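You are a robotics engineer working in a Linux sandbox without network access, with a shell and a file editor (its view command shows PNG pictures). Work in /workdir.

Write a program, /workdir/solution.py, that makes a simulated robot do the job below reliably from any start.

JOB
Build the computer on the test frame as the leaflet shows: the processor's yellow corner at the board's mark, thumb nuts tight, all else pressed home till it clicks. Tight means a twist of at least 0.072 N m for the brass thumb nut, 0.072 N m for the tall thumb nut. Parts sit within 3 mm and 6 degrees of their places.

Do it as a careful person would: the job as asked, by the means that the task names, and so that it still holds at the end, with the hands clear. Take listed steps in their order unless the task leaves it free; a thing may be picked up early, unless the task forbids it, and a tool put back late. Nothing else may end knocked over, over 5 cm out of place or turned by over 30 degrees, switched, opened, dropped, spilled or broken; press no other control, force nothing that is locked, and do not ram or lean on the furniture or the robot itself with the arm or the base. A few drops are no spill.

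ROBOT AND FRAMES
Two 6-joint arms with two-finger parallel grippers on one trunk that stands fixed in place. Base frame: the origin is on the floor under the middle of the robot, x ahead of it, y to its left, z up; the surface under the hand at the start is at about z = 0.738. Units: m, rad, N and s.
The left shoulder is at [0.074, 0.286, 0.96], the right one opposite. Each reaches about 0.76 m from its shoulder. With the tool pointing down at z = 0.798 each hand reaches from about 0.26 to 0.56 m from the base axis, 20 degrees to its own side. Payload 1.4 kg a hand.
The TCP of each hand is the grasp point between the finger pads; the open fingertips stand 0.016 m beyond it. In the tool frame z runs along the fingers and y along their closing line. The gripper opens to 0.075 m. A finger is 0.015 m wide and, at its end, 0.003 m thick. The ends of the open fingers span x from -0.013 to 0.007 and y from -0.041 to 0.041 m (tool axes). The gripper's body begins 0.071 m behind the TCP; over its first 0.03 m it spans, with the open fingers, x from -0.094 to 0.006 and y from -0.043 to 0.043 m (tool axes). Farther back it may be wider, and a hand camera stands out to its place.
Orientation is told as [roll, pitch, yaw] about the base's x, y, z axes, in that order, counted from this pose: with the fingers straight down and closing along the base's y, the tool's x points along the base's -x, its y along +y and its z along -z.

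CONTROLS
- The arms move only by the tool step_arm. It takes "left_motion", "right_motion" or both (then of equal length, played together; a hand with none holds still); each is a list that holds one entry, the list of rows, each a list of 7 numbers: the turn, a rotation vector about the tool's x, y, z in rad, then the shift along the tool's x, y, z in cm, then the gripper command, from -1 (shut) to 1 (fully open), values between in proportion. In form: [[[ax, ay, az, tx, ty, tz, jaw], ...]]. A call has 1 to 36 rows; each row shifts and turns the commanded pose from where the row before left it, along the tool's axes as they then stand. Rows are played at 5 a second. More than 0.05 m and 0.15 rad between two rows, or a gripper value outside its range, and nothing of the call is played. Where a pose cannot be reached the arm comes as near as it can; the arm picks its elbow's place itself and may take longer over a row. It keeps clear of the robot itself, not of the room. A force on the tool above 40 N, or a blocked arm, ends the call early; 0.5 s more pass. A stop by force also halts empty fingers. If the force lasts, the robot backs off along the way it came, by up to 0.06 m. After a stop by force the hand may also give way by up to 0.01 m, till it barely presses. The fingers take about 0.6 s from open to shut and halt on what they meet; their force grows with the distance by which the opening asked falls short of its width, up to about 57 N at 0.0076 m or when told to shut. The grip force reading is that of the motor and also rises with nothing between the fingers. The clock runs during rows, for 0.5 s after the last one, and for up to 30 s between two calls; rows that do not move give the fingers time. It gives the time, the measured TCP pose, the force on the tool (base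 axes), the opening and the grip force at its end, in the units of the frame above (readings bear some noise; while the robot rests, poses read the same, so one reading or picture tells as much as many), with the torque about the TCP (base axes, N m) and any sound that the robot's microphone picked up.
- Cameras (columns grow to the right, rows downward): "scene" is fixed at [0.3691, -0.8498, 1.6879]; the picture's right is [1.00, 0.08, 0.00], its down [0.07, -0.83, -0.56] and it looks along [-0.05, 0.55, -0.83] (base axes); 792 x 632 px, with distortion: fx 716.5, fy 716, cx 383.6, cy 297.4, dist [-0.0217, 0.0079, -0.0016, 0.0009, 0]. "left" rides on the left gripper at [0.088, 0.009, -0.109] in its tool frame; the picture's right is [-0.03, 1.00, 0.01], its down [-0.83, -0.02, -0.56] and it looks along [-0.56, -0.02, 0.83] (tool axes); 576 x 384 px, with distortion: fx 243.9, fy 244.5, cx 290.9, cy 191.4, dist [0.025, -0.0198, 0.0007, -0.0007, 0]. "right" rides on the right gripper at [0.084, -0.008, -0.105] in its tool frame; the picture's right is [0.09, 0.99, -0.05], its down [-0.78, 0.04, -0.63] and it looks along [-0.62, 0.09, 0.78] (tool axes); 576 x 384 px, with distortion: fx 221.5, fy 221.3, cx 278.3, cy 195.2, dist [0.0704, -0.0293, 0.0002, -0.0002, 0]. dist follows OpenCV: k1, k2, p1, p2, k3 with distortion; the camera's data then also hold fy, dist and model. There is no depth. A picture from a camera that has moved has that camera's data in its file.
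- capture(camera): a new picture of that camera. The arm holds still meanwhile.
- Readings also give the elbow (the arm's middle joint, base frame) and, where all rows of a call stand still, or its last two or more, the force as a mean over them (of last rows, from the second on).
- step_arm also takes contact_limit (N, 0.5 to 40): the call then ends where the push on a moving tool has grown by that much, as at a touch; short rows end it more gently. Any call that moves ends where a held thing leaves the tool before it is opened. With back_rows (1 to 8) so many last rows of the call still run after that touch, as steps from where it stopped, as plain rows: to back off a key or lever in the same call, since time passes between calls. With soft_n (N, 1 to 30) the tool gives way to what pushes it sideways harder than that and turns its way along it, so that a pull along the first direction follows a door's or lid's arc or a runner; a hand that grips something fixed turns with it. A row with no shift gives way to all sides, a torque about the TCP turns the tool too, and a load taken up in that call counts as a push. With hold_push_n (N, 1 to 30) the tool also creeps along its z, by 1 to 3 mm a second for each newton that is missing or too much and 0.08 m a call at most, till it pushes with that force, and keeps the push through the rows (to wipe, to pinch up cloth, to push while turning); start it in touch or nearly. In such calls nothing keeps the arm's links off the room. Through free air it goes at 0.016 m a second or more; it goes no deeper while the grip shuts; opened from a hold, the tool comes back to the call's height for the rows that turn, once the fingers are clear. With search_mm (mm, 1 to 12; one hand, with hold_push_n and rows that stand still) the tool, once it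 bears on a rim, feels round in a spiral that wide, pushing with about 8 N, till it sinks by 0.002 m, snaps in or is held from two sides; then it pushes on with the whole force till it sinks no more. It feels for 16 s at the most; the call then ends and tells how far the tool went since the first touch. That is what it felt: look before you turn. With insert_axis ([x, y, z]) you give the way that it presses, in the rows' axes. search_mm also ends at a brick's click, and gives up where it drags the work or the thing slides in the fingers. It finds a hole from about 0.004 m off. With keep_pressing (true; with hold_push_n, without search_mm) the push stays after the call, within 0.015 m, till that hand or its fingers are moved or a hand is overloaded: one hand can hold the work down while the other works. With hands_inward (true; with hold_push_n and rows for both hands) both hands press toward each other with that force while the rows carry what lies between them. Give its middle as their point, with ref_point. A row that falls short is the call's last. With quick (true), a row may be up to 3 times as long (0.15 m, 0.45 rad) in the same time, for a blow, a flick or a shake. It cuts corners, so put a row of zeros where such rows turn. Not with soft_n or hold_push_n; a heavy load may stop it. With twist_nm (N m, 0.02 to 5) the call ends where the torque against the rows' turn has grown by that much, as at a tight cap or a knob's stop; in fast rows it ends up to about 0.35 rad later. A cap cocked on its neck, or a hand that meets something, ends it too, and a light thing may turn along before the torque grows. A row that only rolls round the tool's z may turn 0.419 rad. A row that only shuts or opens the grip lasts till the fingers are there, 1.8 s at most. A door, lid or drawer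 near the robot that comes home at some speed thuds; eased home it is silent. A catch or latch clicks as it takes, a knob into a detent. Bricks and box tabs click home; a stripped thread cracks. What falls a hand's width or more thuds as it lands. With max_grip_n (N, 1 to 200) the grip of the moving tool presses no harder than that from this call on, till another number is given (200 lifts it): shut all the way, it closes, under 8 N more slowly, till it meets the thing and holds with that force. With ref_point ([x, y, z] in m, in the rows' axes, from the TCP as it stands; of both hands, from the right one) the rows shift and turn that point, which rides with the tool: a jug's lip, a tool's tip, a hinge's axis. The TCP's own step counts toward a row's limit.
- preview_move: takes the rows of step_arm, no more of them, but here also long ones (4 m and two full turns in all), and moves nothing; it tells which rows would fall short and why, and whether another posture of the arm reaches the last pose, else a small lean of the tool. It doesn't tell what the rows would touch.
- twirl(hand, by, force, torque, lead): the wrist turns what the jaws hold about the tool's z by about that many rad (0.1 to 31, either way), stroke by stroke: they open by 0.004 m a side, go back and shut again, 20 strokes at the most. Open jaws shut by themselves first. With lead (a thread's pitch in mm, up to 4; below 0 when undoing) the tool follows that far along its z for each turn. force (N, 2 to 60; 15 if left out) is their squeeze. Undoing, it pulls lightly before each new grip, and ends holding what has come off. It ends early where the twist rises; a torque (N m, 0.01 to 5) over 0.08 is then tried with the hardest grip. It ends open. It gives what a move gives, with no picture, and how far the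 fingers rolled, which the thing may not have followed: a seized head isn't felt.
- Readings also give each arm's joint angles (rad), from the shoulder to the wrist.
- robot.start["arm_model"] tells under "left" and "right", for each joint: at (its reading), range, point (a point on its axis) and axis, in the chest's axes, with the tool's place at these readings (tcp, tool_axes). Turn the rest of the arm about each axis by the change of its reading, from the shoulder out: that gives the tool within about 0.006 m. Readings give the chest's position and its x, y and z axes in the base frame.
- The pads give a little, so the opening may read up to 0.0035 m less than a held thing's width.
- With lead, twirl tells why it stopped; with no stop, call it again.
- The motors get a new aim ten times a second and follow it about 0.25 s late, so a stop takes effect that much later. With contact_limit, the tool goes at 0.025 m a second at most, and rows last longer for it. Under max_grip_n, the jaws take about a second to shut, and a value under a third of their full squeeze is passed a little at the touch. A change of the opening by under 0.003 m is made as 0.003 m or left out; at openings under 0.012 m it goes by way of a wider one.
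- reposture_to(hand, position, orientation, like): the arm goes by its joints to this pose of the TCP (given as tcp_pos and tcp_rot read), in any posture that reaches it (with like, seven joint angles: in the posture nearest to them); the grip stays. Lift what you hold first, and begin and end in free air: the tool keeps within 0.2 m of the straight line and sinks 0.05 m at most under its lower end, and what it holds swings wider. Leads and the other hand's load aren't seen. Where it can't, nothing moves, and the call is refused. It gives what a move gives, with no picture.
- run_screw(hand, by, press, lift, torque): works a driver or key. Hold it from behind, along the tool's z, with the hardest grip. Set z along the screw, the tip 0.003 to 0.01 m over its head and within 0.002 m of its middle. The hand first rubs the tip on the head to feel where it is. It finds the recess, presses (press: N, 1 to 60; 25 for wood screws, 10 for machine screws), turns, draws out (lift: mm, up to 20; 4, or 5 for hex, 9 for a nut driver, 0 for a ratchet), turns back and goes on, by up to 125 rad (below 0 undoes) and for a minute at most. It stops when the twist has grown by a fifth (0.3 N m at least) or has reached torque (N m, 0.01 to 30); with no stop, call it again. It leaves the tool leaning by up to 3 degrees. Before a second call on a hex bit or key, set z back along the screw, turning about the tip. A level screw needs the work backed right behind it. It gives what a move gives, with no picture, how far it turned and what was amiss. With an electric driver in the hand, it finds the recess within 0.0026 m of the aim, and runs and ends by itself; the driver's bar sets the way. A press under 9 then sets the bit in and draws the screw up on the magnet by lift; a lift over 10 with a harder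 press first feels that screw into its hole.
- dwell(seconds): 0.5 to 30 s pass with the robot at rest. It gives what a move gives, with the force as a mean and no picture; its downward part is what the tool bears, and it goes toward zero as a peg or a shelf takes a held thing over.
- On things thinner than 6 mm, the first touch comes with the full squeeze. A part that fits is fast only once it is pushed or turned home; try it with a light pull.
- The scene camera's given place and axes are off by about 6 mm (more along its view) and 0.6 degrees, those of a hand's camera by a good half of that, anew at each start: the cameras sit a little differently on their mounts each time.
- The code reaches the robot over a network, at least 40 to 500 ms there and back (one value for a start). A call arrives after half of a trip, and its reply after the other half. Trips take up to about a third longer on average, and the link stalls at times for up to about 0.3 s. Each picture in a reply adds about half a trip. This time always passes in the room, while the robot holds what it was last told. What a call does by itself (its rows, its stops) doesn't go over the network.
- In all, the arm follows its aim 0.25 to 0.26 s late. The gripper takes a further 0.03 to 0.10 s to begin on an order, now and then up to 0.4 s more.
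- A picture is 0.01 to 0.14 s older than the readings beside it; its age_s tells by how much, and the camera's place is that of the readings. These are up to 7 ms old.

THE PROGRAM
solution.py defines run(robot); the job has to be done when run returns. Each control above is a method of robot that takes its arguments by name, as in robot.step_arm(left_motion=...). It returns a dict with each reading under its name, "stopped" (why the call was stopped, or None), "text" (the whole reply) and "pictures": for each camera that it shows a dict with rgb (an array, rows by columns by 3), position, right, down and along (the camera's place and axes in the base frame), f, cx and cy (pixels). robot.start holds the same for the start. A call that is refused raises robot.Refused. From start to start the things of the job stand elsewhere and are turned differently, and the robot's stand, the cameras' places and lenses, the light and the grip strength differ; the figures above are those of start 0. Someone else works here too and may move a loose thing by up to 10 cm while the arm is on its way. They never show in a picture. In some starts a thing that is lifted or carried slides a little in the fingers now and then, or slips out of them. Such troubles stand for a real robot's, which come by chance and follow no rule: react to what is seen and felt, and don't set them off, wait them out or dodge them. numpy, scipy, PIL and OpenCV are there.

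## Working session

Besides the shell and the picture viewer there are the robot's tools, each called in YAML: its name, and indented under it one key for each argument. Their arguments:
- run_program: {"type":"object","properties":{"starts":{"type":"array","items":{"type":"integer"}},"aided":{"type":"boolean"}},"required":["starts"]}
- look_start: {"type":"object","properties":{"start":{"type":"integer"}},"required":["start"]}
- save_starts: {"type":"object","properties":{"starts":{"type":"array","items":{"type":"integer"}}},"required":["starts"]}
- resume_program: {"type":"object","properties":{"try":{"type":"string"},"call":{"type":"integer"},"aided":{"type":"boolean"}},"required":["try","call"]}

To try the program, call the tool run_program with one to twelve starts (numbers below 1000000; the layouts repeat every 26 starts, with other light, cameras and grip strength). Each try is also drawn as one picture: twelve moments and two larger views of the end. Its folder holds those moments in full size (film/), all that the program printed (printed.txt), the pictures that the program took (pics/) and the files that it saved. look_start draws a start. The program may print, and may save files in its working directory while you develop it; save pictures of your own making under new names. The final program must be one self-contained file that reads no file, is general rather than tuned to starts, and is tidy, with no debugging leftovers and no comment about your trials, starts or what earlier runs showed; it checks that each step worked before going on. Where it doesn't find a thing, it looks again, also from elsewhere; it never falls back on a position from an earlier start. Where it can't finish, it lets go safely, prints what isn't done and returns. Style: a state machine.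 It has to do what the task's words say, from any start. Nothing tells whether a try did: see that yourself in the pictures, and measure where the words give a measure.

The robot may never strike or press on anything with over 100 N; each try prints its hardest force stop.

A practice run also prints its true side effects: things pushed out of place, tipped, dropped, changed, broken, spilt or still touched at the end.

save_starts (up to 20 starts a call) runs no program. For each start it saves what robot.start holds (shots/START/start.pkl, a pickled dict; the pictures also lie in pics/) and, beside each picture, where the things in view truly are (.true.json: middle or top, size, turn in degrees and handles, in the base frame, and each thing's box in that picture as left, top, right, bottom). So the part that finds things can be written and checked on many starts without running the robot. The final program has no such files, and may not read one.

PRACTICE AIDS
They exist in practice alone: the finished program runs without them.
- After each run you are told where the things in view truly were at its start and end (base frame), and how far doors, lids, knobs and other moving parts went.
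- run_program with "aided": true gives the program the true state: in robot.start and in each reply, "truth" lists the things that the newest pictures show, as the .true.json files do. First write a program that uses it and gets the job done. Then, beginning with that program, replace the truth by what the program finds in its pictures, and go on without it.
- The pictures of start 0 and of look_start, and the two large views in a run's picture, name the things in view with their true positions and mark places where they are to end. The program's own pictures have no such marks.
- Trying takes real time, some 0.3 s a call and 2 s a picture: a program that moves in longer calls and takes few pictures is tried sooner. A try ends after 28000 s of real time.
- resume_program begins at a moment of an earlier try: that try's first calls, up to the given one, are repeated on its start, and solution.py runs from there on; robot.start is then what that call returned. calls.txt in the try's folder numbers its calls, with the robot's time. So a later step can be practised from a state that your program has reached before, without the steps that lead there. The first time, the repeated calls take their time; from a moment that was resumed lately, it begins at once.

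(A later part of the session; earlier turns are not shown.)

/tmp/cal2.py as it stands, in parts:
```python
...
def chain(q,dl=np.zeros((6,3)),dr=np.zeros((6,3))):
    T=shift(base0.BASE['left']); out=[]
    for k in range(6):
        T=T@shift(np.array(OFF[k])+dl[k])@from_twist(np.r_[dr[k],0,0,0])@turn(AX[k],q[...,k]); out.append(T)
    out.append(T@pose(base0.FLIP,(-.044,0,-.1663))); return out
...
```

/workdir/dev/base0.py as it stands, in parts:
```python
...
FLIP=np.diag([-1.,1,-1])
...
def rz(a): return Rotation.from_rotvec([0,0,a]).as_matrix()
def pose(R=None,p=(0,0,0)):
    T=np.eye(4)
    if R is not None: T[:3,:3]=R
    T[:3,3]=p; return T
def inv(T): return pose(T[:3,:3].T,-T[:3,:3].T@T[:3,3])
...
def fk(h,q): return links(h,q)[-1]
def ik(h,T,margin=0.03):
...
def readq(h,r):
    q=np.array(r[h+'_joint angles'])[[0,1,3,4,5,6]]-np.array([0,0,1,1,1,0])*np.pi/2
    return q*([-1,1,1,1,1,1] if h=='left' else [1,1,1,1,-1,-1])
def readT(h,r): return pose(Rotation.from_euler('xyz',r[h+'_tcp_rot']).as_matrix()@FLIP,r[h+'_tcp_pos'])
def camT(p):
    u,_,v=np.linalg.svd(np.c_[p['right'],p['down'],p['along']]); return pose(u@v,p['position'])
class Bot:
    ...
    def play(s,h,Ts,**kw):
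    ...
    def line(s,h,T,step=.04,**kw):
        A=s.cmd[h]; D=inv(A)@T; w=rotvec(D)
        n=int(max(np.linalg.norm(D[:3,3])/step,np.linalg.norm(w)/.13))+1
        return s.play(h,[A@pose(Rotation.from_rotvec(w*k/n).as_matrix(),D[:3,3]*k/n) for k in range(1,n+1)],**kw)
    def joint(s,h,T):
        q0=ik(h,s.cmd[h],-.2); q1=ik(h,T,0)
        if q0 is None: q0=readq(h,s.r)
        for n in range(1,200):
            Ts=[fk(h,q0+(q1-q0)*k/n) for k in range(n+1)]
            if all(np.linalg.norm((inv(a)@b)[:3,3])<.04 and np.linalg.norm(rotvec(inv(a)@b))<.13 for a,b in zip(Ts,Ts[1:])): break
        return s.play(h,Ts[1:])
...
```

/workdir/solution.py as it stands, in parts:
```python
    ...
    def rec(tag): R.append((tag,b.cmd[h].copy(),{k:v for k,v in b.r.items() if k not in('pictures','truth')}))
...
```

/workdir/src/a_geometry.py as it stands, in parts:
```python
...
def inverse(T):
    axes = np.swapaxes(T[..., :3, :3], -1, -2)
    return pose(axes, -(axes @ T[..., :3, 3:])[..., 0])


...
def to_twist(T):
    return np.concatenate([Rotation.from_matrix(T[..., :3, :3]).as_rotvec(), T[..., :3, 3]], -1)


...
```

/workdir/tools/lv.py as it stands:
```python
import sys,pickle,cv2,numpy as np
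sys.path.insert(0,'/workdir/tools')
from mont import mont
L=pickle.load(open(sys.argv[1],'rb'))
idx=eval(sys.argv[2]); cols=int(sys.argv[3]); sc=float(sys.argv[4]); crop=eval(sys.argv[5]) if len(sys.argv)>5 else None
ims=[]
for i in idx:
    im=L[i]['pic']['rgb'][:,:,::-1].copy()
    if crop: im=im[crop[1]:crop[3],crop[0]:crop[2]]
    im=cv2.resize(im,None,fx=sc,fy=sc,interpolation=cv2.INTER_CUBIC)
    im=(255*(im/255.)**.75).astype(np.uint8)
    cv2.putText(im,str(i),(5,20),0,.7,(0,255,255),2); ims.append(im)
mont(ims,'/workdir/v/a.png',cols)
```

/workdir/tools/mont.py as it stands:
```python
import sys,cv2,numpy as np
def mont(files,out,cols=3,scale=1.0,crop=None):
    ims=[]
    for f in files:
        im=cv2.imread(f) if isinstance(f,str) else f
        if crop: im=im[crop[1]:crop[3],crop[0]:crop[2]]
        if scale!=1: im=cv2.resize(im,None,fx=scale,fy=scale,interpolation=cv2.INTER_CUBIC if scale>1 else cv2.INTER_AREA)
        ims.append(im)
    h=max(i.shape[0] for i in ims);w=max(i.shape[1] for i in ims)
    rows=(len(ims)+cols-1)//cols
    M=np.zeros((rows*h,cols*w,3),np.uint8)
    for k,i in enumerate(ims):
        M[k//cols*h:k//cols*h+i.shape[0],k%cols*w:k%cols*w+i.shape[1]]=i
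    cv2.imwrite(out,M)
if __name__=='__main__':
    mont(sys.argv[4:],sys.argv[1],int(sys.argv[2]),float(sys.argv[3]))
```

```bash
cd /workdir && cat > /tmp/s1.py <<'E'
exec(open('/tmp/cal2.py').read().split("def fit")[0])
import glob
d=sorted(glob.glob('runs/*'))[-1]; R=pickle.load(open(d+'/rec.pkl','rb')); h='right'
for tag,c,r in R:
    T=base0.readT(h,r); q=base0.ik(h,T,-1); qc=base0.ik(h,c,-1); qj=base0.readq(h,r)
    L=chain(q); F=np.array(r[h+'_force']); Mo=np.array(r[h+'_ft_torque'])
    tau=np.array([(np.cross(L[6][:3,3]-L[j][:3,3],F)+Mo)@L[j][:3,AX[j]] for j in range(6)])
    f=lambda v:' '.join('%4.0f'%x for x in v)
    print('%-7s'%tag,'%5.1f'%r['clock'],'e',f((qc-q)*1e3),'| j',f((qj-q)*1e3),'| tau',f(tau*10),'| z %.1f'%(T[2,3]*1e3),'F',f(F))
E
python3 /tmp/s1.py; grep -v '^$' runs/010*/printed.txt | grep -v left
```

```text
arrive    4.3 e   -1   18    3   -8    2    5 | j   -1   -1   -1    0   -0    1 | tau    0    4   17   17    0   -0 | z 808.7 F   -5    4    2
dwell     5.4 e   -1   19    3   -8    2    5 | j   -0   -0    0    0   -0    0 | tau   -1  -12   -6    1   -0    0 | z 808.8 F    0   -0    3
dwell     6.6 e   -1   19    3   -8    2    5 | j   -0   -0    0    0   -0    0 | tau    2   -7   -3    1    1   -0 | z 808.8 F    0    0    2
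dwell     9.2 e   -1   19    3   -8    2    5 | j   -0   -0    0    0   -0    0 | tau   -0   -7   -6   -2    0   -0 | z 808.8 F    1   -1    1
dwell    14.8 e   -1   19    3   -8    2    5 | j   -0   -0    0    0   -0    0 | tau    4   -9   -6   -1    2   -0 | z 808.8 F    1    0    2
step     15.7 e   -1   19    3   -8    2    5 | j   -0   -0    0    0   -0    0 | tau    2   -3   -1    1    1   -0 | z 808.8 F    0    0    1
step     16.7 e    3   16    4   -3    2    6 | j   -1    1   -0    1   -0   -1 | tau    5   -2    0    2    2   -1 | z 808.4 F    0    1    1
step     17.6 e    4   10    5   -1    7    5 | j    0   -1    3   -1    1   -0 | tau   -3   -6   -6   -3   -1   -0 | z 807.2 F    1   -1    1
step     18.4 e    5    7    4    2   10    5 | j    0    0   -0    0   -0   -1 | tau   -1    1    9    9   -1   -0 | z 807.0 F   -3    2    1
step     19.5 e    3    4    5    6   14   10 | j    0   -1    2   -0   -0   -0 | tau   -2  -10  -19  -14   -1    0 | z 806.4 F    5   -4    0
step     20.3 e    4   -2   -4   -2   11    7 | j    0   -1    1   -0    1   -0 | tau   -2   17   28   20   -1   -1 | z 803.9 F   -8    5   -1
step     21.2 e    4   -3   -4    4    9    8 | j    1    2   -1    0    0    0 | tau   -3    4    8    6   -1   -0 | z 804.2 F   -2    1    0
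step     22.2 e    4   -6   -1    9   10    9 | j   -0    1   -2    1    0    0 | tau   -2    3    2   -0   -1    0 | z 804.2 F   -0   -0   -1
step     23.1 e    2  -12   -4    6   10    9 | j    1   -1    1   -1   -1    0 | tau   -4   12   19   12   -2    0 | z 802.5 F   -5    2   -1
step     23.9 e    4  -14   -1   10    6    7 | j    1   -1    2   -1    2   -1 | tau   -3   -5  -16  -14   -1   -0 | z 803.0 F    4   -3   -1
step     24.9 e    5  -16   -2    6    5    9 | j    0    0   -2    0   -0    1 | tau   -0    3   -4   -7   -0   -0 | z 803.6 F    2   -1   -2
step     25.8 e    3  -16    1    8    8    9 | j    1    0    2    0    1    1 | tau    2  -11  -32  -27   -0   -1 | z 805.1 F   10   -6   -2
step     26.6 e    4  -17   -0   -1    9    9 | j    0    1   -2    1    1    2 | tau   -5    6    5    1   -3    0 | z 806.0 F   -1   -1   -1
step     27.7 e    4  -19    3    1   11   11 | j    0   -0   -1    1    1   -0 | tau   -4   -1   -7   -7   -2   -0 | z 806.2 F    2   -2   -1
step     28.6 e    0  -16    2   -3    9    5 | j    1   -1    2   -1    2   -0 | tau   -1   -3  -12  -11   -0    0 | z 806.3 F    4   -3   -1
step     29.4 e   -1  -12   -3   -6    3    2 | j   -0    0   -1    0   -0    0 | tau    0    6    8    5   -0   -1 | z 806.2 F   -2    1   -1
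step     30.5 e   -3   -7   -4   -8    0    1 | j    1    1    0   -0   -1    0 | tau    4   10   10    4    1    0 | z 806.8 F   -1    2   -2
step     31.3 e   -4   -4   -8   -5   -4   -4 | j    1    0   -0    1   -1    0 | tau    1   12   17   12    0   -0 | z 806.2 F   -4    3   -1
step     32.1 e   -6   -0   -6  -10   -5   -2 | j   -1   -0   -0    1   -0   -0 | tau    1   15   23   16    1    0 | z 807.3 F   -6    4   -1
step     33.2 e   -4    3   -7   -6   -8   -5 | j    0   -1   -0   -0    1   -0 | tau    1    7   12    9    0    0 | z 807.1 F   -3    2   -0
step     34.1 e   -5    8   -0   -8   -7   -5 | j    1    0    1   -1    1   -1 | tau   -0   -9  -15  -10    0   -0 | z 809.5 F    4   -3    1
step     35.0 e   -6   11   -4   -9   -5   -3 | j   -0   -1   -1    0    1    0 | tau   -5   -0    2    2   -2    1 | z 809.0 F   -1   -1    0
step     36.1 e   -4   13   -7   -5   -7   -6 | j    0   -1   -1   -1    0   -0 | tau   -1   11   23   19    0    1 | z 808.1 F   -7    4    0
step     37.0 e   -4   12   -4  -10   -7   -7 | j    0   -1    2   -2   -1   -0 | tau    1    8   18   15    1    0 | z 807.2 F   -5    4    0
step     37.8 e   -3   12   -4   -6  -11   -9 | j   -1   -1    1   -1    1   -1 | tau    0    5   11    9    0    0 | z 806.2 F   -3    2    0
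step     38.9 e   -4   14   -6   -8  -10   -9 | j    0    2   -2    1   -0   -0 | tau    3    8   15   12    1    0 | z 805.3 F   -4    3    0
step     39.8 e   -4   17   -9    2   -9  -12 | j    0    1    0    0   -0   -2 | tau    4   -0    5    6    2    0 | z 804.5 F   -2    2    1
step     40.6 e   -3   21  -14    3  -10   -5 | j    0    1   -0   -1   -0   -0 | tau    1   -3    3    6    0    0 | z 804.2 F   -2    1    2
step     41.6 e   -4   22  -16    2   -9   -7 | j   -0    0    0   -1   -1   -1 | tau    1    2    6    5    1    0 | z 803.4 F   -1    1    0
step     42.6 e   -4   16  -11   -4   -9   -8 | j    0   -3    3   -3   -0   -0 | tau    2   15   33   28    1    1 | z 801.1 F   -9    7    1
step     43.4 e   -4   12   -8   -6   -9   -9 | j    1   -1    1   -1   -0   -1 | tau    4    7   21   19    2   -0 | z 799.0 F   -6    5    1
step     44.5 e   -2   13   -9   -0  -11   -8 | j   -0    0   -1    2   -0    0 | tau    1    1    6    7    1    0 | z 798.6 F   -2    1    1
step     45.5 e   -3   10   -4    1   -7   -3 | j   -0   -1    1   -1   -0   -1 | tau    3   -6   -8   -5    2   -0 | z 799.1 F    2   -1    0
step     46.4 e    1    6    0    5   -3    1 | j   -1   -1    0   -1   -0   -0 | tau   -2   -7   -9   -5   -0    1 | z 799.1 F    2   -2    1
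step     47.4 e    4    4    2    8   -1    5 | j    1    1    0    1   -0    1 | tau   -4  -12  -24  -20   -1    0 | z 799.5 F    6   -6   -0
step     48.3 e    4   -1   -2   13    3    6 | j    1    0   -0   -0   -0    0 | tau   -2   -4  -11  -10   -1   -1 | z 797.7 F    3   -3   -1
step     49.1 e    4   -6    1    6    5    5 | j    1   -1    1   -0   -0    1 | tau   -1   -1   -5   -5   -1   -1 | z 797.3 F    2   -1   -1
press    50.4 e    5   16    6   -7    5    4 | j    0   -1    2   -4   -0   -0 | tau   -4   -8   -3    2   -1    0 | z 768.1 F   -0   -1    2
press    51.2 e    4   19    1   -6    5    3 | j   -0    1   -3    1   -0   -2 | tau   -1  -14   -8   -0   -0   -0 | z 764.3 F    1   -0    3
press    52.0 e    4   14    5   -8    5    3 | j   -1    1    0    1   -0   -1 | tau   -5  -10  -16  -11   -2   -0 | z 759.4 F    3   -4    0
press    52.9 e    5   17    5   -8    5    2 | j   -0   -1    1   -1   -0   -2 | tau   -2    1   11   12   -1   -0 | z 756.4 F   -4    2    2
press    53.7 e    5   22    6  -14    5    2 | j   -0    1    0    2   -0   -2 | tau   -5   -9    1    7   -2   -0 | z 755.1 F   -2    0    3
press    54.5 e    5   30    7  -23    5    2 | j   -0    0    0    0   -0   -2 | tau   -4  -11    1    8   -1   -0 | z 754.9 F   -2    1    4
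press    55.4 e    5   37    8  -32    5    2 | j    0   -0   -0    1   -0   -2 | tau   -3  -18    0   11   -1   -0 | z 754.6 F   -3    2    6
press    56.2 e    5   46    7  -40    5    2 | j    0    0   -2    2   -0   -1 | tau    0  -20    1   13    0   -1 | z 754.5 F   -3    3    7
press    57.1 e    5   54    8  -48    5    2 | j    0    0   -2    1   -0   -1 | tau   -5  -29   -2   14   -1    0 | z 754.3 F   -4    2    9
press    57.9 e    5   62    8  -56    5    2 | j    0    2   -3    1   -0   -1 | tau   -3  -31    1   19   -1   -0 | z 754.1 F   -5    3   10
press    58.8 e    5   70   10  -66    5    2 | j    0    1   -1    0   -0   -1 | tau   -1  -34    2   22   -1   -0 | z 754.0 F   -6    4   12
press    59.6 e    4   75   16  -80    7    3 | j   -0   -0    0    0   -0   -1 | tau   -2  -38    1   24   -0   -0 | z 753.8 F   -6    4   13
press    60.5 e    4   83   17  -88    7    3 | j   -0    1   -0    0   -0   -1 | tau   -5  -51   -7   22   -2   -0 | z 753.6 F   -6    3   15
press    61.3 e    5   91   16  -97    7    2 | j    0    1   -2    2   -0   -1 | tau   -0  -52   -4   26    0   -1 | z 753.6 F   -7    5   16
press    62.1 e    5   96   24 -112    7    2 | j    0   -1    1   -2   -0   -1 | tau   -2  -59   -8   26   -0   -0 | z 753.4 F   -6    4   18
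press    63.0 e    5  102   27 -124    7    2 | j    0   -0    2   -2   -0   -1 | tau   -3  -67  -14   25   -1    0 | z 753.2 F   -6    3   19
press    63.8 e    5  110   26 -132    7    2 | j   -0    1   -4    3   -0   -1 | tau   -2  -78  -19   26   -0   -0 | z 752.7 F   -6    4   22
press    64.7 e    4  114   33 -147    7    3 | j   -0   -0   -0   -1   -0   -1 | tau   -3  -77  -18   26   -0   -1 | z 752.4 F   -6    4   22
release  65.5 e    5  114   33 -147    7    2 | j   -0    0   -1   -1   -0   -1 | tau    0  -80  -19   27    0   -1 | z 752.5 F   -6    4   22
release  66.3 e    5  105   35 -140    7    2 | j   -0    1   -1   -0   -0   -1 | tau   -1  -83  -27   20   -0   -0 | z 752.7 F   -4    2   22
release  67.2 e    4   96   37 -133    7    3 | j   -0   -1   -1   -1   -0   -1 | tau   -0  -82  -34   12    0   -1 | z 752.9 F   -1    1   20
release  68.0 e    4   90   34 -121    7    3 | j   -0    2   -5    2   -0   -1 | tau   -1  -76  -33    9   -1   -0 | z 753.2 F   -0   -0   18
release  68.9 e    4   80   36 -114    7    3 | j   -0    1   -3    2   -0   -1 | tau   -4  -73  -36    4   -2    0 | z 753.3 F    1   -2   16
release  69.7 e    4   71   37 -106    7    3 | j   -0   -0   -3    1   -0   -1 | tau   -2  -73  -39    1   -1   -0 | z 753.5 F    2   -2   16
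release  70.5 e    4   63   37  -98    7    3 | j   -1    0   -4    3   -0   -0 | tau   -2  -63  -37   -2   -1   -0 | z 753.7 F    3   -2   14
release  71.4 e    4   54   40  -92    7    3 | j   -1   -0    1    1   -0   -0 | tau   -2  -59  -38   -6   -2   -0 | z 754.1 F    4   -3   12
release  72.2 e    4   46   40  -83    7    3 | j   -1   -1    1    0   -0   -0 | tau    1  -59  -43  -11    0   -1 | z 754.3 F    6   -4   11
release  73.0 e    4   38   39  -75    7    3 | j   -1   -0    1   -2   -0   -0 | tau   -2  -57  -42  -12   -1   -0 | z 754.5 F    6   -4   10
release  73.9 e    4   33   33  -63    7    3 | j   -1    1   -2    0   -0   -0 | tau    2  -54  -43  -14    0   -1 | z 754.9 F    7   -4    9
release  74.8 e    4   25   32  -55    7    3 | j   -1    2   -2   -0   -0   -1 | tau    0  -51  -46  -19   -0   -1 | z 755.1 F    8   -5    8
release  75.6 e    5   19   29  -44    5    2 | j    0    1   -3    1   -0   -2 | tau   -5  -44  -42  -19   -2    0 | z 755.3 F    7   -6    6
release  76.4 e    5   11   27  -34    5    2 | j   -0    2   -3    0   -0   -2 | tau   -1  -37  -37  -17   -1   -1 | z 755.4 F    7   -5    5
release  77.3 e    4    4   26  -25    5    3 | j   -0    0   -3    1   -0   -2 | tau    1  -27  -33  -19   -0   -0 | z 755.8 F    7   -5    3
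release  78.1 e    4    0   18  -11    5    3 | j   -0    2   -2    2   -0   -2 | tau   -2  -21  -28  -17   -1   -0 | z 756.0 F    6   -4    2
release  79.0 e    4   -9   19   -5    5    3 | j   -0    1    1   -2   -0   -2 | tau   -2  -18  -26  -17   -1   -0 | z 756.2 F    6   -5    1
release  79.8 e    4  -14   13    6    5    3 | j   -0    0   -0    1   -0   -2 | tau   -1  -12  -26  -21   -1    0 | z 756.3 F    7   -5   -1
limit    81.1 e    0    0    0    0    0    0 | j    1   -0   -1    2   -0    1 | tau    2   -5   -4   -1    0   -0 | z 755.9 F    1    0    1
dwell    82.8 e    0    0    0    0    0    0 | j    1   -0   -0   -0   -0    1 | tau   -4   -5   -3   -1   -2    0 | z 755.9 F   -0   -1    1
push     86.4 e    1  -17   19  -11    0   -1 | j   -0   -1    2   -1   -0    0 | tau   -0  -68  -14   24    0   -0 | z 753.0 F   -6    4   19
dwell    88.1 e    1  -16   19  -12    0   -1 | j   -0   -1    2   -1   -0    0 | tau   -3  -66  -14   23   -1    1 | z 753.1 F   -6    4   19
up       89.0 e   -0  -63   -9   63    0   -2 | j    0   -2    2   -3   -0   -0 | tau   -0  -47  -35  -10   -1    1 | z 754.8 F    5   -4    8
STOP stopped in row 3 (right hand): the force on the tool changed by as much as was asked; the commanded pose now lies on the row's line, as far along as the tool got
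clock: 81.1
right_tcp_pos: [0.421, -0.5547, 0.7559]
right_tcp_rot: [-0.007, -0.007, -0.611]
right_force: [0.8, 0.0, 1.0]
right_ft_torque: [-0.04, 0.04, -0.02]
right_opening: 0.0
right_gripper_force: 40.2
right_joint angles: [-0.611, 1.056, 0.0, 1.133, 0.946, 1.578, -0.002]
right_elbow: [0.265, -0.443, 1.09]
right joints allow a turn about the tool's z of: [2.094, -2.094]
chest position: [-0.0001, 0.0, 0.9599]
chest axes: [[1.0, 0.0, 0.0], [0.0, 1.0, 0.0], [0.0, 0.0, 1.0]]
stopped in row 3 (right hand): the force on the tool changed by as much as was asked; the commanded pose now lies on the row's line, as far along as the tool got
clock: 86.4
right_tcp_pos: [0.4208, -0.5553, 0.753]
right_tcp_rot: [-0.007, 0.002, -0.611]
right_force: [-5.9, 4.2, 19.3]
right_mean force: [-5.63, 3.84, 13.49]
right_ft_torque: [-0.05, -0.15, -0.04]
right_opening: 0.0
right_gripper_force: 40.3
right_joint angles: [-0.613, 1.072, 0.0, 1.117, 0.955, 1.578, -0.002]
right_elbow: [0.2661, -0.445, 1.086]
right joints allow a turn about the tool's z of: [2.094, -2.094]
chest position: [-0.0004, 0.0003, 0.9599]
chest axes: [[1.0, 0.0, 0.0003], [0.0, 1.0, -0.0004], [-0.0003, 0.0004, 1.0]]
```

```bash
cd /workdir && cat > solution.py <<'E'
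import sys; sys.path[:0]=['/workdir/dev','/workdir/tools']
from base0 import *
def run(robot):
    b=Bot(robot); h='right'; R=[]
    def rec(tag): R.append((tag,b.cmd[h].copy(),{k:v for k,v in b.r.items() if k not in('pictures','truth')}))
    def full(tag):
        rec(tag); b.r=robot.dwell(seconds=.5); rec('dwell'); p=robot.capture(camera=h)['pictures'][h]; R[-1][2]['cam']=camT(p)@inv(b.mount[h])
    try:
        b.jaw[h]=-1
        T0=pose(rz(-.6)@FLIP,(.42,-.55,.82)); b.joint(h,pose(None,(0,0,.1))@T0); b.line(h,T0)
        q0=ik(h,T0); d=1e-3*np.array([1,1,-1,1,1,1])
        for a in np.arange(0,90,1.5):
            b.play(h,[fk(h,q0+a*d)]); full('step')
        for n in (1,2,4,8):
          for k in range(8):
            b.play(h,[fk(h,q0+(a+x)*d) for x in np.linspace(0,-70,3)[1:]]); a=20+k*2.5
            b.play(h,[fk(h,q0+(a-70)*d)])
            b.play(h,[fk(h,q0+(a+x)*d) for x in np.r_[-40,np.linspace(-40,0,n+1)[1:]]]); full('n%d'%n)
    except Exception as e: print(e)
    pickle.dump(R,open('rec.pkl','wb')); print('\n'*2000)
E
sed -i 's/np.linspace(0,-70,3)\[1:\]\]); a=20+k\*2.5/np.linspace(0,20+k*2.5-70-a,5)[1:]]); a=20+k*2.5/' solution.py
```

```text
(no output)
```

run_program:
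  starts: [0]

```text
start 0: the program ran to its end; ended at 308 s after 344 calls; force stops 0; side effects: none; picture: runs/011_start0/film.png
truly, at the start (base frame, m): test frame middle [0.433, -0.068, 0.756], turned 169.0 degrees; mainboard middle [0.434, 0.176, 0.753], turned -168.0 degrees; processor middle [0.358, -0.302, 0.751], turned -99.0 degrees; heat sink middle [0.452, -0.297, 0.755], turned -5.0 degrees; brass thumb nut middle [0.326, 0.064, 0.744], turned 63.0 degrees; brass thumb nut middle [0.294, -0.306, 0.744], turned 75.0 degrees; brass thumb nut middle [0.389, 0.335, 0.744], turned -174.0 degrees; brass thumb nut middle [0.474, 0.305, 0.744], turned 100.0 degrees; storage module middle [0.282, -0.41, 0.745], turned -71.0 degrees; tall thumb nut middle [0.32, 0.138, 0.744], turned -120.0 degrees; tall thumb nut middle [0.282, -0.499, 0.744], turned -125.0 degrees; cooling fan middle [0.382, -0.452, 0.745], turned -2.0 degrees; fan guard middle [0.316, -0.597, 0.743], turned -63.0 degrees; memory module middle [0.593, -0.36, 0.757], turned 90.0 degrees; memory module middle [0.624, -0.36, 0.757], turned 90.0 degrees; network card middle [0.466, -0.438, 0.743], turned -18.0 degrees
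truly, at the end (base frame, m): test frame middle [0.433, -0.068, 0.756], turned 169.0 degrees; mainboard middle [0.434, 0.176, 0.753], turned -168.0 degrees; processor middle [0.358, -0.302, 0.751], turned -99.0 degrees; heat sink middle [0.452, -0.297, 0.755], turned -5.0 degrees; brass thumb nut middle [0.326, 0.064, 0.744], turned 63.0 degrees; brass thumb nut middle [0.294, -0.306, 0.744], turned 75.0 degrees; brass thumb nut middle [0.389, 0.335, 0.744], turned -174.0 degrees; brass thumb nut middle [0.474, 0.305, 0.744], turned 100.0 degrees; storage module middle [0.282, -0.41, 0.745], turned -71.0 degrees; tall thumb nut middle [0.32, 0.138, 0.744], turned -120.0 degrees; tall thumb nut middle [0.282, -0.499, 0.744], turned -125.0 degrees; cooling fan middle [0.382, -0.452, 0.745], turned -2.0 degrees; fan guard middle [0.316, -0.597, 0.743], turned -63.0 degrees; memory module middle [0.593, -0.36, 0.757], turned 90.0 degrees; memory module middle [0.624, -0.36, 0.757], turned 90.0 degrees; network card middle [0.466, -0.438, 0.743], turned -18.0 degrees
```

```bash
cd /workdir && cat > /tmp/s2.py <<'E'
exec(open('/tmp/cal2.py').read().split("def fit")[0])
import glob
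d=sorted(glob.glob('runs/*'))[-1]; R=pickle.load(open(d+'/rec.pkl','rb')); h='right'
f=lambda v:' '.join('%4.0f'%x for x in v);f1=lambda v:' '.join('%4.1f'%x for x in v)
A=[]
for (tag,c,r),(_,_,r2) in zip(R[::2],R[1::2]):
    T=base0.readT(h,r); T2=base0.readT(h,r2); q=base0.ik(h,r2['cam'],-1); qc=base0.ik(h,c,-1)
    A.append(np.r_[to_twist(inverse(r2['cam'])@T),to_twist(inverse(r2['cam'])@T2),base0.readq(h,r)-q,base0.readq(h,r2)-q]*1e3)
    print('%-5s'%tag,'e',f((qc-q)*1e3),'|',f1(A[-1][3:6]),'|',f1(A[-1][9:12]))
print(np.std(A,0).reshape(4,6).round(2))
E
python3 /tmp/s2.py
```

```text
step  e    1   19    2   -7    1    3 |  0.0  0.1  0.0 |  0.0  0.1  0.0
step  e    2   21    0   -5    3    4 |  0.0  0.3  0.1 |  0.0  0.3  0.1
step  e    3   22   -2   -3    4    6 |  0.1  0.7  0.3 |  0.1  0.4  0.3
step  e    3   18   -6   -1    4    5 |  0.2  0.2 -0.1 |  0.0  0.1 -0.2
step  e    5   20   -7    1    6    6 |  0.0  0.1 -0.2 |  0.0  0.1 -0.2
step  e    4   19   -6    2    7    9 |  0.2 -0.2 -0.1 |  0.2 -0.1  0.0
step  e    6   10    1   -6    7    3 |  0.1  0.3  0.2 |  0.2  0.3  0.2
step  e    5   11   -1   -4    8    5 |  0.1  0.4  0.4 |  0.1  0.4  0.2
step  e    6   12   -2   -2   10    6 |  0.1  0.5  0.0 |  0.3  0.4  0.1
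step  e    7   11   -1   -2    5    2 |  0.4  0.1  0.2 |  0.4  0.1  0.2
step  e    7   11   -2   -1    7    4 |  0.5  0.0  0.0 |  0.4  0.2  0.0
step  e    5   14   -8    3    8    6 | -0.2  0.1 -0.3 |  0.0  0.6 -0.2
step  e    6   12   -6    3    4    0 |  0.3  0.1  0.2 |  0.1  0.0  0.2
step  e    6   13   -8    5    6    2 |  0.2  0.0  0.2 |  0.2  0.0  0.2
step  e    7   15   -9    6    7    3 |  0.1  0.1  0.2 |  0.1  0.1  0.2
step  e    6    6    2   -1    9    5 |  0.7 -0.1 -0.0 |  0.3  0.2 -0.0
step  e    6    8    2    0   10    6 |  0.1  0.3 -0.1 |  0.2  0.3 -0.1
step  e    7    9   -1    3    7    1 |  0.4  0.4 -0.0 |  0.3  0.4 -0.0
step  e    8   11   -2    4    8    2 |  0.3  0.4  0.0 |  0.3  0.4  0.0
step  e    6   13   -5    2    9    4 | -0.2 -0.3  0.2 |  0.2 -0.2  0.2
step  e    6    8   -1    3    6    4 |  0.1 -0.6  0.2 |  0.2  0.1  0.2
step  e    7   10   -4    6    8    6 | -0.0  0.2  0.2 |  0.1  0.2  0.3
step  e    7    5    4   -4    9    3 |  0.3 -0.1 -0.0 |  0.3  0.0 -0.0
step  e    7    7    2   -1   11    4 |  0.3  0.3  0.1 |  0.3  0.4  0.1
step  e    6    8   -1    0    8    1 |  0.1  0.2  0.1 | -0.1  0.1  0.1
step  e    6    8    0    1    9    2 |  0.3  0.2 -0.2 |  0.4  0.1 -0.2
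step  e    7   10   -2    3   10    4 |  0.3  0.2 -0.3 |  0.4  0.1 -0.2
step  e    7    5    7   -5    7   -0 | -0.4 -0.4 -0.5 |  0.5  0.1  0.2
step  e    6    7    4   -3    9    1 |  0.0  0.2 -0.2 |  0.0  0.2 -0.2
step  e    8    9    2   -0   10    3 | -0.1  0.2 -0.2 |  0.1  0.2 -0.1
step  e    8   10    1    2    7    4 |  0.3  0.3  0.2 |  0.1  0.2  0.1
step  e    7    4    7   -5    8    0 |  0.3 -0.0  0.1 |  0.3 -0.1  0.1
step  e    6    6    5   -3    9    2 |  0.1  0.0  0.1 |  0.1  0.0  0.1
step  e    8    7    4   -2    6    3 |  0.3  0.1  0.5 |  0.3  0.1  0.5
step  e    8    8    3   -1    7    4 |  0.4  0.4  0.2 |  0.4  0.3  0.2
step  e    8    4    8   -6    9    1 |  0.3  0.2  0.2 |  0.3  0.2  0.2
step  e    8    6    6   -4   10    2 |  0.3  0.2  0.2 |  0.2  0.2  0.2
step  e    7    6    6   -3    6    3 |  0.2 -0.2  0.2 |  0.2  0.2  0.0
step  e    8    5    7   -8    8   -1 |  0.6  0.3 -0.0 |  0.4  0.3 -0.1
step  e    7    6    7   -7    9    1 | -0.0  0.3  0.2 |  0.2  0.2  0.3
step  e    7    7    4   -5    5    2 |  0.2 -0.8 -0.1 |  0.2  0.1 -0.0
step  e    8    9    2   -2    7    3 |  0.2  0.1 -0.0 |  0.3  0.0 -0.0
step  e    8   10    1   -1    4   -2 |  0.2 -0.2 -0.3 |  0.2 -0.2 -0.3
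step  e    9   12   -1    1    6    0 |  0.1 -0.1 -0.3 |  0.1 -0.2 -0.3
step  e    9   10   -3    1    7    1 | -0.3 -0.0 -1.0 |  0.0  0.2 -0.1
step  e    9   10   -3    2    9    3 | -0.2  0.3 -0.0 | -0.0  0.2  0.1
step  e    9    9   -2    3    6   -2 |  0.3  0.2 -0.2 |  0.4  0.3 -0.2
step  e    8    6    3   -3    8   -0 |  0.4  0.1  0.2 |  0.2  0.2 -0.0
step  e    9    8    2   -1    9    1 |  0.1  0.2  0.0 |  0.3  0.3  0.0
step  e    9    9    1    1    6   -4 |  0.4  0.2  0.0 |  0.4  0.2  0.0
step  e    9    3    7   -5    8   -2 |  0.2 -0.0 -0.0 |  0.3 -0.0  0.1
step  e   11    5    6   -3    9   -0 |  0.3 -0.0  0.1 |  0.3 -0.0  0.1
step  e    9    7    3   -1    6   -0 |  0.2 -0.0  0.1 | -0.1  0.3  0.0
step  e   11    9    0    2    7    2 | -0.1  0.3 -0.0 | -0.1  0.3  0.1
step  e    9    8    2   -3    8   -1 |  0.3  0.2 -0.1 |  0.2  0.2 -0.1
step  e    9   10   -1   -1   10    0 |  0.2 -0.1  0.2 |  0.2 -0.1  0.2
step  e   10   13   -5    2    6    1 | -0.1 -0.8 -0.1 |  0.0  0.1  0.2
step  e    9    5    5   -5    7   -1 | -0.1  0.1 -0.1 |  0.1  0.0  0.1
step  e   10    6    4   -4    9    0 |  0.1  0.1  0.1 |  0.2  0.1  0.0
step  e   10    7    4   -3    6    1 |  0.1 -0.7  0.1 |  0.2  0.3 -0.0
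n1    e    8    7    9   -5    6   -1 |  0.5  0.6  0.4 |  0.3  0.3  0.3
n1    e    8    8    1   -0    3    1 |  0.1 -0.5 -1.0 |  0.3  0.0 -0.0
n1    e    7    5    7   -4    7    1 |  0.4  0.4 -0.1 |  0.2  0.2  0.1
n1    e    9    9    4   -2    3    3 | -0.0  0.0  0.2 | -0.0  0.2 -0.0
n1    e    9   10   -1   -0    5    4 | -0.2 -0.4 -1.3 |  0.1  0.2 -0.2
n1    e    8   10    0    2    8   -1 |  0.6 -0.0  0.1 |  0.3  0.3 -0.0
n1    e    7   11    4   -1    5    3 | -0.2  0.1  0.4 |  0.1  0.2  0.2
n1    e   10   10    1   -0    2    1 |  0.5  0.1  0.2 |  0.2  0.2  0.3
n2    e    9    8    4   -3    4    2 |  0.7  0.4  0.5 |  0.4  0.4  0.3
n2    e   10   12   -6    4    4    1 | -0.3  0.3  0.1 |  0.1  0.2  0.2
n2    e   10    8   -5    2    3    3 |  0.3  0.1  0.1 |  0.0  0.1 -0.1
n2    e   10    2   10   -8    4    2 |  0.6 -0.2  0.4 |  0.3 -0.2  0.2
n2    e    9   17   -6    7    6    1 | -0.1  0.2  0.2 |  0.0  0.2  0.1
n2    e   10   10   -5    3    2   -1 |  0.4 -0.7 -0.5 |  0.4  0.4 -0.2
n2    e    8    9    3   -1    7   -0 |  0.0 -0.1  0.2 |  0.2 -0.1  0.4
n2    e   11    8   -1   -1    2    0 | -0.3  0.2 -0.2 | -0.1  0.0 -0.1
n4    e   11    5    7   -6   -0   -1 |  0.1  0.2 -0.2 |  0.3  0.2 -0.1
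n4    e   11    5    4   -5    2   -2 |  0.2  0.0  0.3 |  0.3  0.2  0.1
n4    e   12   13   -2    1   -0   -3 |  0.2  0.5  0.3 |  0.1  0.4  0.3
n4    e   13   11   -2    2   -0   -1 |  0.0  0.4  0.1 |  0.1  0.4  0.1
n4    e   12    3    7   -7    1   -5 | -0.2  0.1  0.1 |  0.3  0.1  0.1
n4    e   12   -0   13  -13    2    1 |  0.6  0.3 -0.1 |  0.4  0.2 -0.2
n4    e   12    1   10   -8    3   -3 |  0.8 -0.3 -0.5 |  0.2  0.1 -0.1
n4    e   11   10   -3    2    2    0 | -0.1 -0.1 -0.1 |  0.1 -0.1  0.0
n8    e   11    9    2   -4   -0    2 |  0.3  0.1 -0.1 |  0.5  0.1 -0.1
n8    e   11   12   -1    3    0   -3 |  0.6 -0.3  0.2 |  0.4  0.1  0.2
n8    e   12    7    3   -4   -3   -2 | -0.1  0.5 -0.1 |  0.3  0.5 -0.0
n8    e   12   10   -1    0    2   -3 |  0.0  0.3 -0.0 |  0.2  0.2 -0.2
n8    e   13   10   -4    2   -1   -1 |  0.1 -0.2 -0.2 |  0.3  0.1 -0.1
n8    e   11   10   -1   -2    2    0 |  0.2  0.1  0.0 |  0.2  0.1 -0.1
n8    e   13   12   -3    5   -2    0 |  0.1  0.3 -0.1 |  0.3  0.2 -0.1
n8    e   14   17  -13   10   -4   -4 |  0.3  0.3 -0.0 |  0.2  0.3 -0.1
[[1.09 1.37 0.72 0.25 0.29 0.29]
 [0.69 0.58 0.54 0.14 0.15 0.17]
 [0.76 1.37 1.9  1.56 0.94 0.67]
 [0.58 0.8  1.21 0.78 0.63 0.58]]
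```

```bash
cd /workdir && sed -n '1,8p;200,204p' runs/011_start0/calls.txt | cut -c1-400; cat > /tmp/s3.py <<'E'
exec(open('/tmp/cal2.py').read().split("def fit")[0])
import glob
d=sorted(glob.glob('runs/*'))[-1]; R=pickle.load(open(d+'/rec.pkl','rb')); h='right'
A=np.array([to_twist(inverse(c)@r['cam'])*1e3 for _,c,r in R[1::2]])
np.set_printoptions(precision=1,linewidth=250)
for k in range(6): print(k,' '.join('%.1f'%x for x in A[:,k]))
E
python3 /tmp/s3.py
```

```text
1 0.1 s capture
2 0.3 s capture
3 3.0 s step_arm
4 4.4 s step_arm
5 5.2 s step_arm
6 6.4 s dwell
7 6.5 s capture
8 7.4 s step_arm
200 154.6 s step_arm
201 155.4 s step_arm
202 156.5 s step_arm
203 157.6 s dwell
204 157.8 s capture
0 1.1 2.6 4.1 4.3 5.8 7.5 7.1 8.5 10.1 5.5 6.9 8.4 4.3 5.9 7.4 8.8 10.4 6.8 8.3 9.6 6.3 7.9 9.2 10.8 7.8 8.9 10.5 7.3 8.7 10.2 7.1 8.3 9.4 5.9 7.4 8.6 10.1 6.4 7.4 9.1 5.5 7.1 4.6 6.1 7.4 8.6 6.4 7.6 9.1 6.5 7.4 9.0 5.7 7.2 8.3 9.8 6.0 6.9 8.5 5.5 5.9 2.8 7.1 3.3 4.9 7.8 5.1 2.3 3.9 4.5 3.1 3.7 6.3 2.2 7.5 1.4 -0.2 1.9 0.1 0.0 0.4 1.4 3.0 2.5 -0.1 0.2 -2.6 2.5 -1.3 2.3 -2.2 -3.5
1 -14.4 -15.6 -17.1 -11.8 -13.3 -13.9 -4.8 -6.0 -7.8 -8.1 -7.8 -9.0 -8.7 -10.3 -11.8 -7.6 -9.1 -11.2 -12.9 -8.9 -10.3 -12.5 -5.3 -7.6 -7.9 -9.4 -11.5 -6.8 -8.0 -10.2 -12.2 -5.5 -6.9 -9.5 -10.8 -5.6 -7.1 -9.2 -3.3 -5.6 -6.5 -8.4 -10.3 -11.8 -7.9 -8.9 -10.8 -6.6 -8.3 -10.8 -5.9 -7.4 -9.3 -11.4 -6.8 -8.1 -10.1 -4.3 -5.8 -8.0 -10.4 -9.3 -7.7 -11.2 -8.9 -11.9 -13.4 -11.2 -8.5 -9.6 -5.6 -3.4 -18.2 -7.5 -11.7 -5.8 -6.9 -4.2 -11.6 -11.3 -3.1 -0.8 -2.6 -9.3 -7.1 -13.2 -6.1 -9.8 -7.3 -7.5 -14.3 -14.7
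2 3.9 6.1 8.3 7.9 10.8 12.3 9.1 10.5 12.5 9.2 11.4 10.5 5.8 7.9 10.3 11.2 12.0 7.7 10.5 9.7 10.3 12.9 10.2 10.8 6.8 7.8 10.1 6.5 7.6 10.2 11.3 7.5 7.7 10.6 12.3 8.0 9.9 10.2 6.9 8.0 7.9 10.6 6.3 8.7 10.1 11.1 6.0 7.5 10.0 4.3 7.2 10.0 8.5 11.3 7.2 8.5 10.4 7.3 9.3 10.7 7.5 8.2 7.5 11.9 12.1 6.8 9.9 10.6 10.7 10.4 12.3 11.3 10.0 8.6 7.5 11.1 9.9 8.8 8.4 11.1 7.2 13.6 8.5 11.2 12.9 7.6 9.6 9.0 11.7 10.6 12.9 9.2
3 -1.5 -1.6 -1.7 -0.7 -0.8 -1.0 -0.1 -0.2 -0.5 -0.6 -0.6 -0.2 -0.5 -0.6 -0.7 -1.1 -1.4 -1.5 -1.7 -0.4 -1.4 -1.6 -0.7 -1.0 -0.8 -1.2 -1.4 -1.2 -1.2 -1.4 -1.6 -0.9 -1.0 -1.4 -1.5 -1.0 -1.1 -1.5 -0.2 -0.7 -0.6 -0.8 -1.1 -1.1 -0.3 -0.5 -1.1 -0.7 -0.8 -1.1 -0.9 -0.9 -1.1 -1.2 -0.3 -0.3 -0.3 -0.2 -0.3 -0.7 -2.0 -1.2 -1.5 -1.7 -0.8 -1.6 -2.0 -1.3 -1.3 -0.6 -0.0 -0.9 -2.1 -0.3 -1.8 -0.2 -1.2 -0.5 -1.1 -1.2 -0.5 -0.5 -0.7 -0.7 -0.6 -1.6 -0.7 -1.0 -0.2 -0.4 -1.7 -0.7
4 -0.5 -1.1 -1.5 -1.8 -2.6 -2.5 -3.5 -3.5 -4.1 -3.7 -4.1 -3.3 -3.2 -3.6 -4.1 -4.0 -4.0 -4.1 -4.8 -3.7 -3.6 -4.1 -4.3 -4.4 -3.9 -3.9 -4.4 -4.2 -4.1 -4.7 -4.3 -4.5 -4.1 -4.3 -4.5 -4.6 -4.8 -3.9 -4.4 -4.3 -3.6 -4.3 -4.3 -4.7 -5.0 -5.0 -4.8 -4.6 -5.3 -4.9 -5.3 -6.1 -4.8 -5.5 -5.2 -5.1 -4.8 -5.0 -5.4 -5.0 -4.6 -3.8 -4.1 -4.5 -4.3 -4.7 -3.8 -4.7 -4.5 -4.8 -4.7 -4.7 -4.9 -4.5 -4.7 -4.9 -5.0 -5.3 -5.2 -5.5 -5.7 -5.5 -5.6 -5.2 -4.6 -5.0 -4.9 -5.6 -5.6 -5.0 -5.3 -5.4
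5 -8.7 -8.8 -9.0 -6.5 -6.8 -6.5 -4.5 -4.4 -4.6 -4.7 -4.3 -4.2 -3.6 -3.8 -4.1 -3.2 -3.6 -3.8 -4.1 -4.3 -3.2 -3.5 -3.2 -3.4 -3.4 -3.6 -3.9 -3.9 -3.9 -4.3 -4.4 -3.4 -3.6 -4.1 -4.3 -3.6 -3.8 -4.2 -4.2 -4.4 -4.2 -4.5 -4.6 -4.9 -3.7 -3.8 -3.7 -3.6 -3.9 -4.3 -3.4 -3.7 -3.8 -4.2 -4.2 -4.7 -4.6 -3.6 -3.8 -4.0 -5.0 -3.9 -3.7 -4.9 -4.2 -4.3 -5.4 -4.7 -4.3 -3.6 -2.6 -3.2 -5.7 -3.1 -4.8 -3.3 -4.0 -3.2 -5.0 -4.3 -3.0 -3.5 -2.9 -3.7 -4.6 -4.7 -3.8 -4.1 -3.3 -4.2 -4.4 -4.4
```

```bash
cd /workdir
python3 tools/lv.py runs/007_start23/log.pkl '[0,2,15,19,25,27,31,33,37,39,43,47]' 4 0.9 '(90,0,490,260)'
```

```text
(no output)
```

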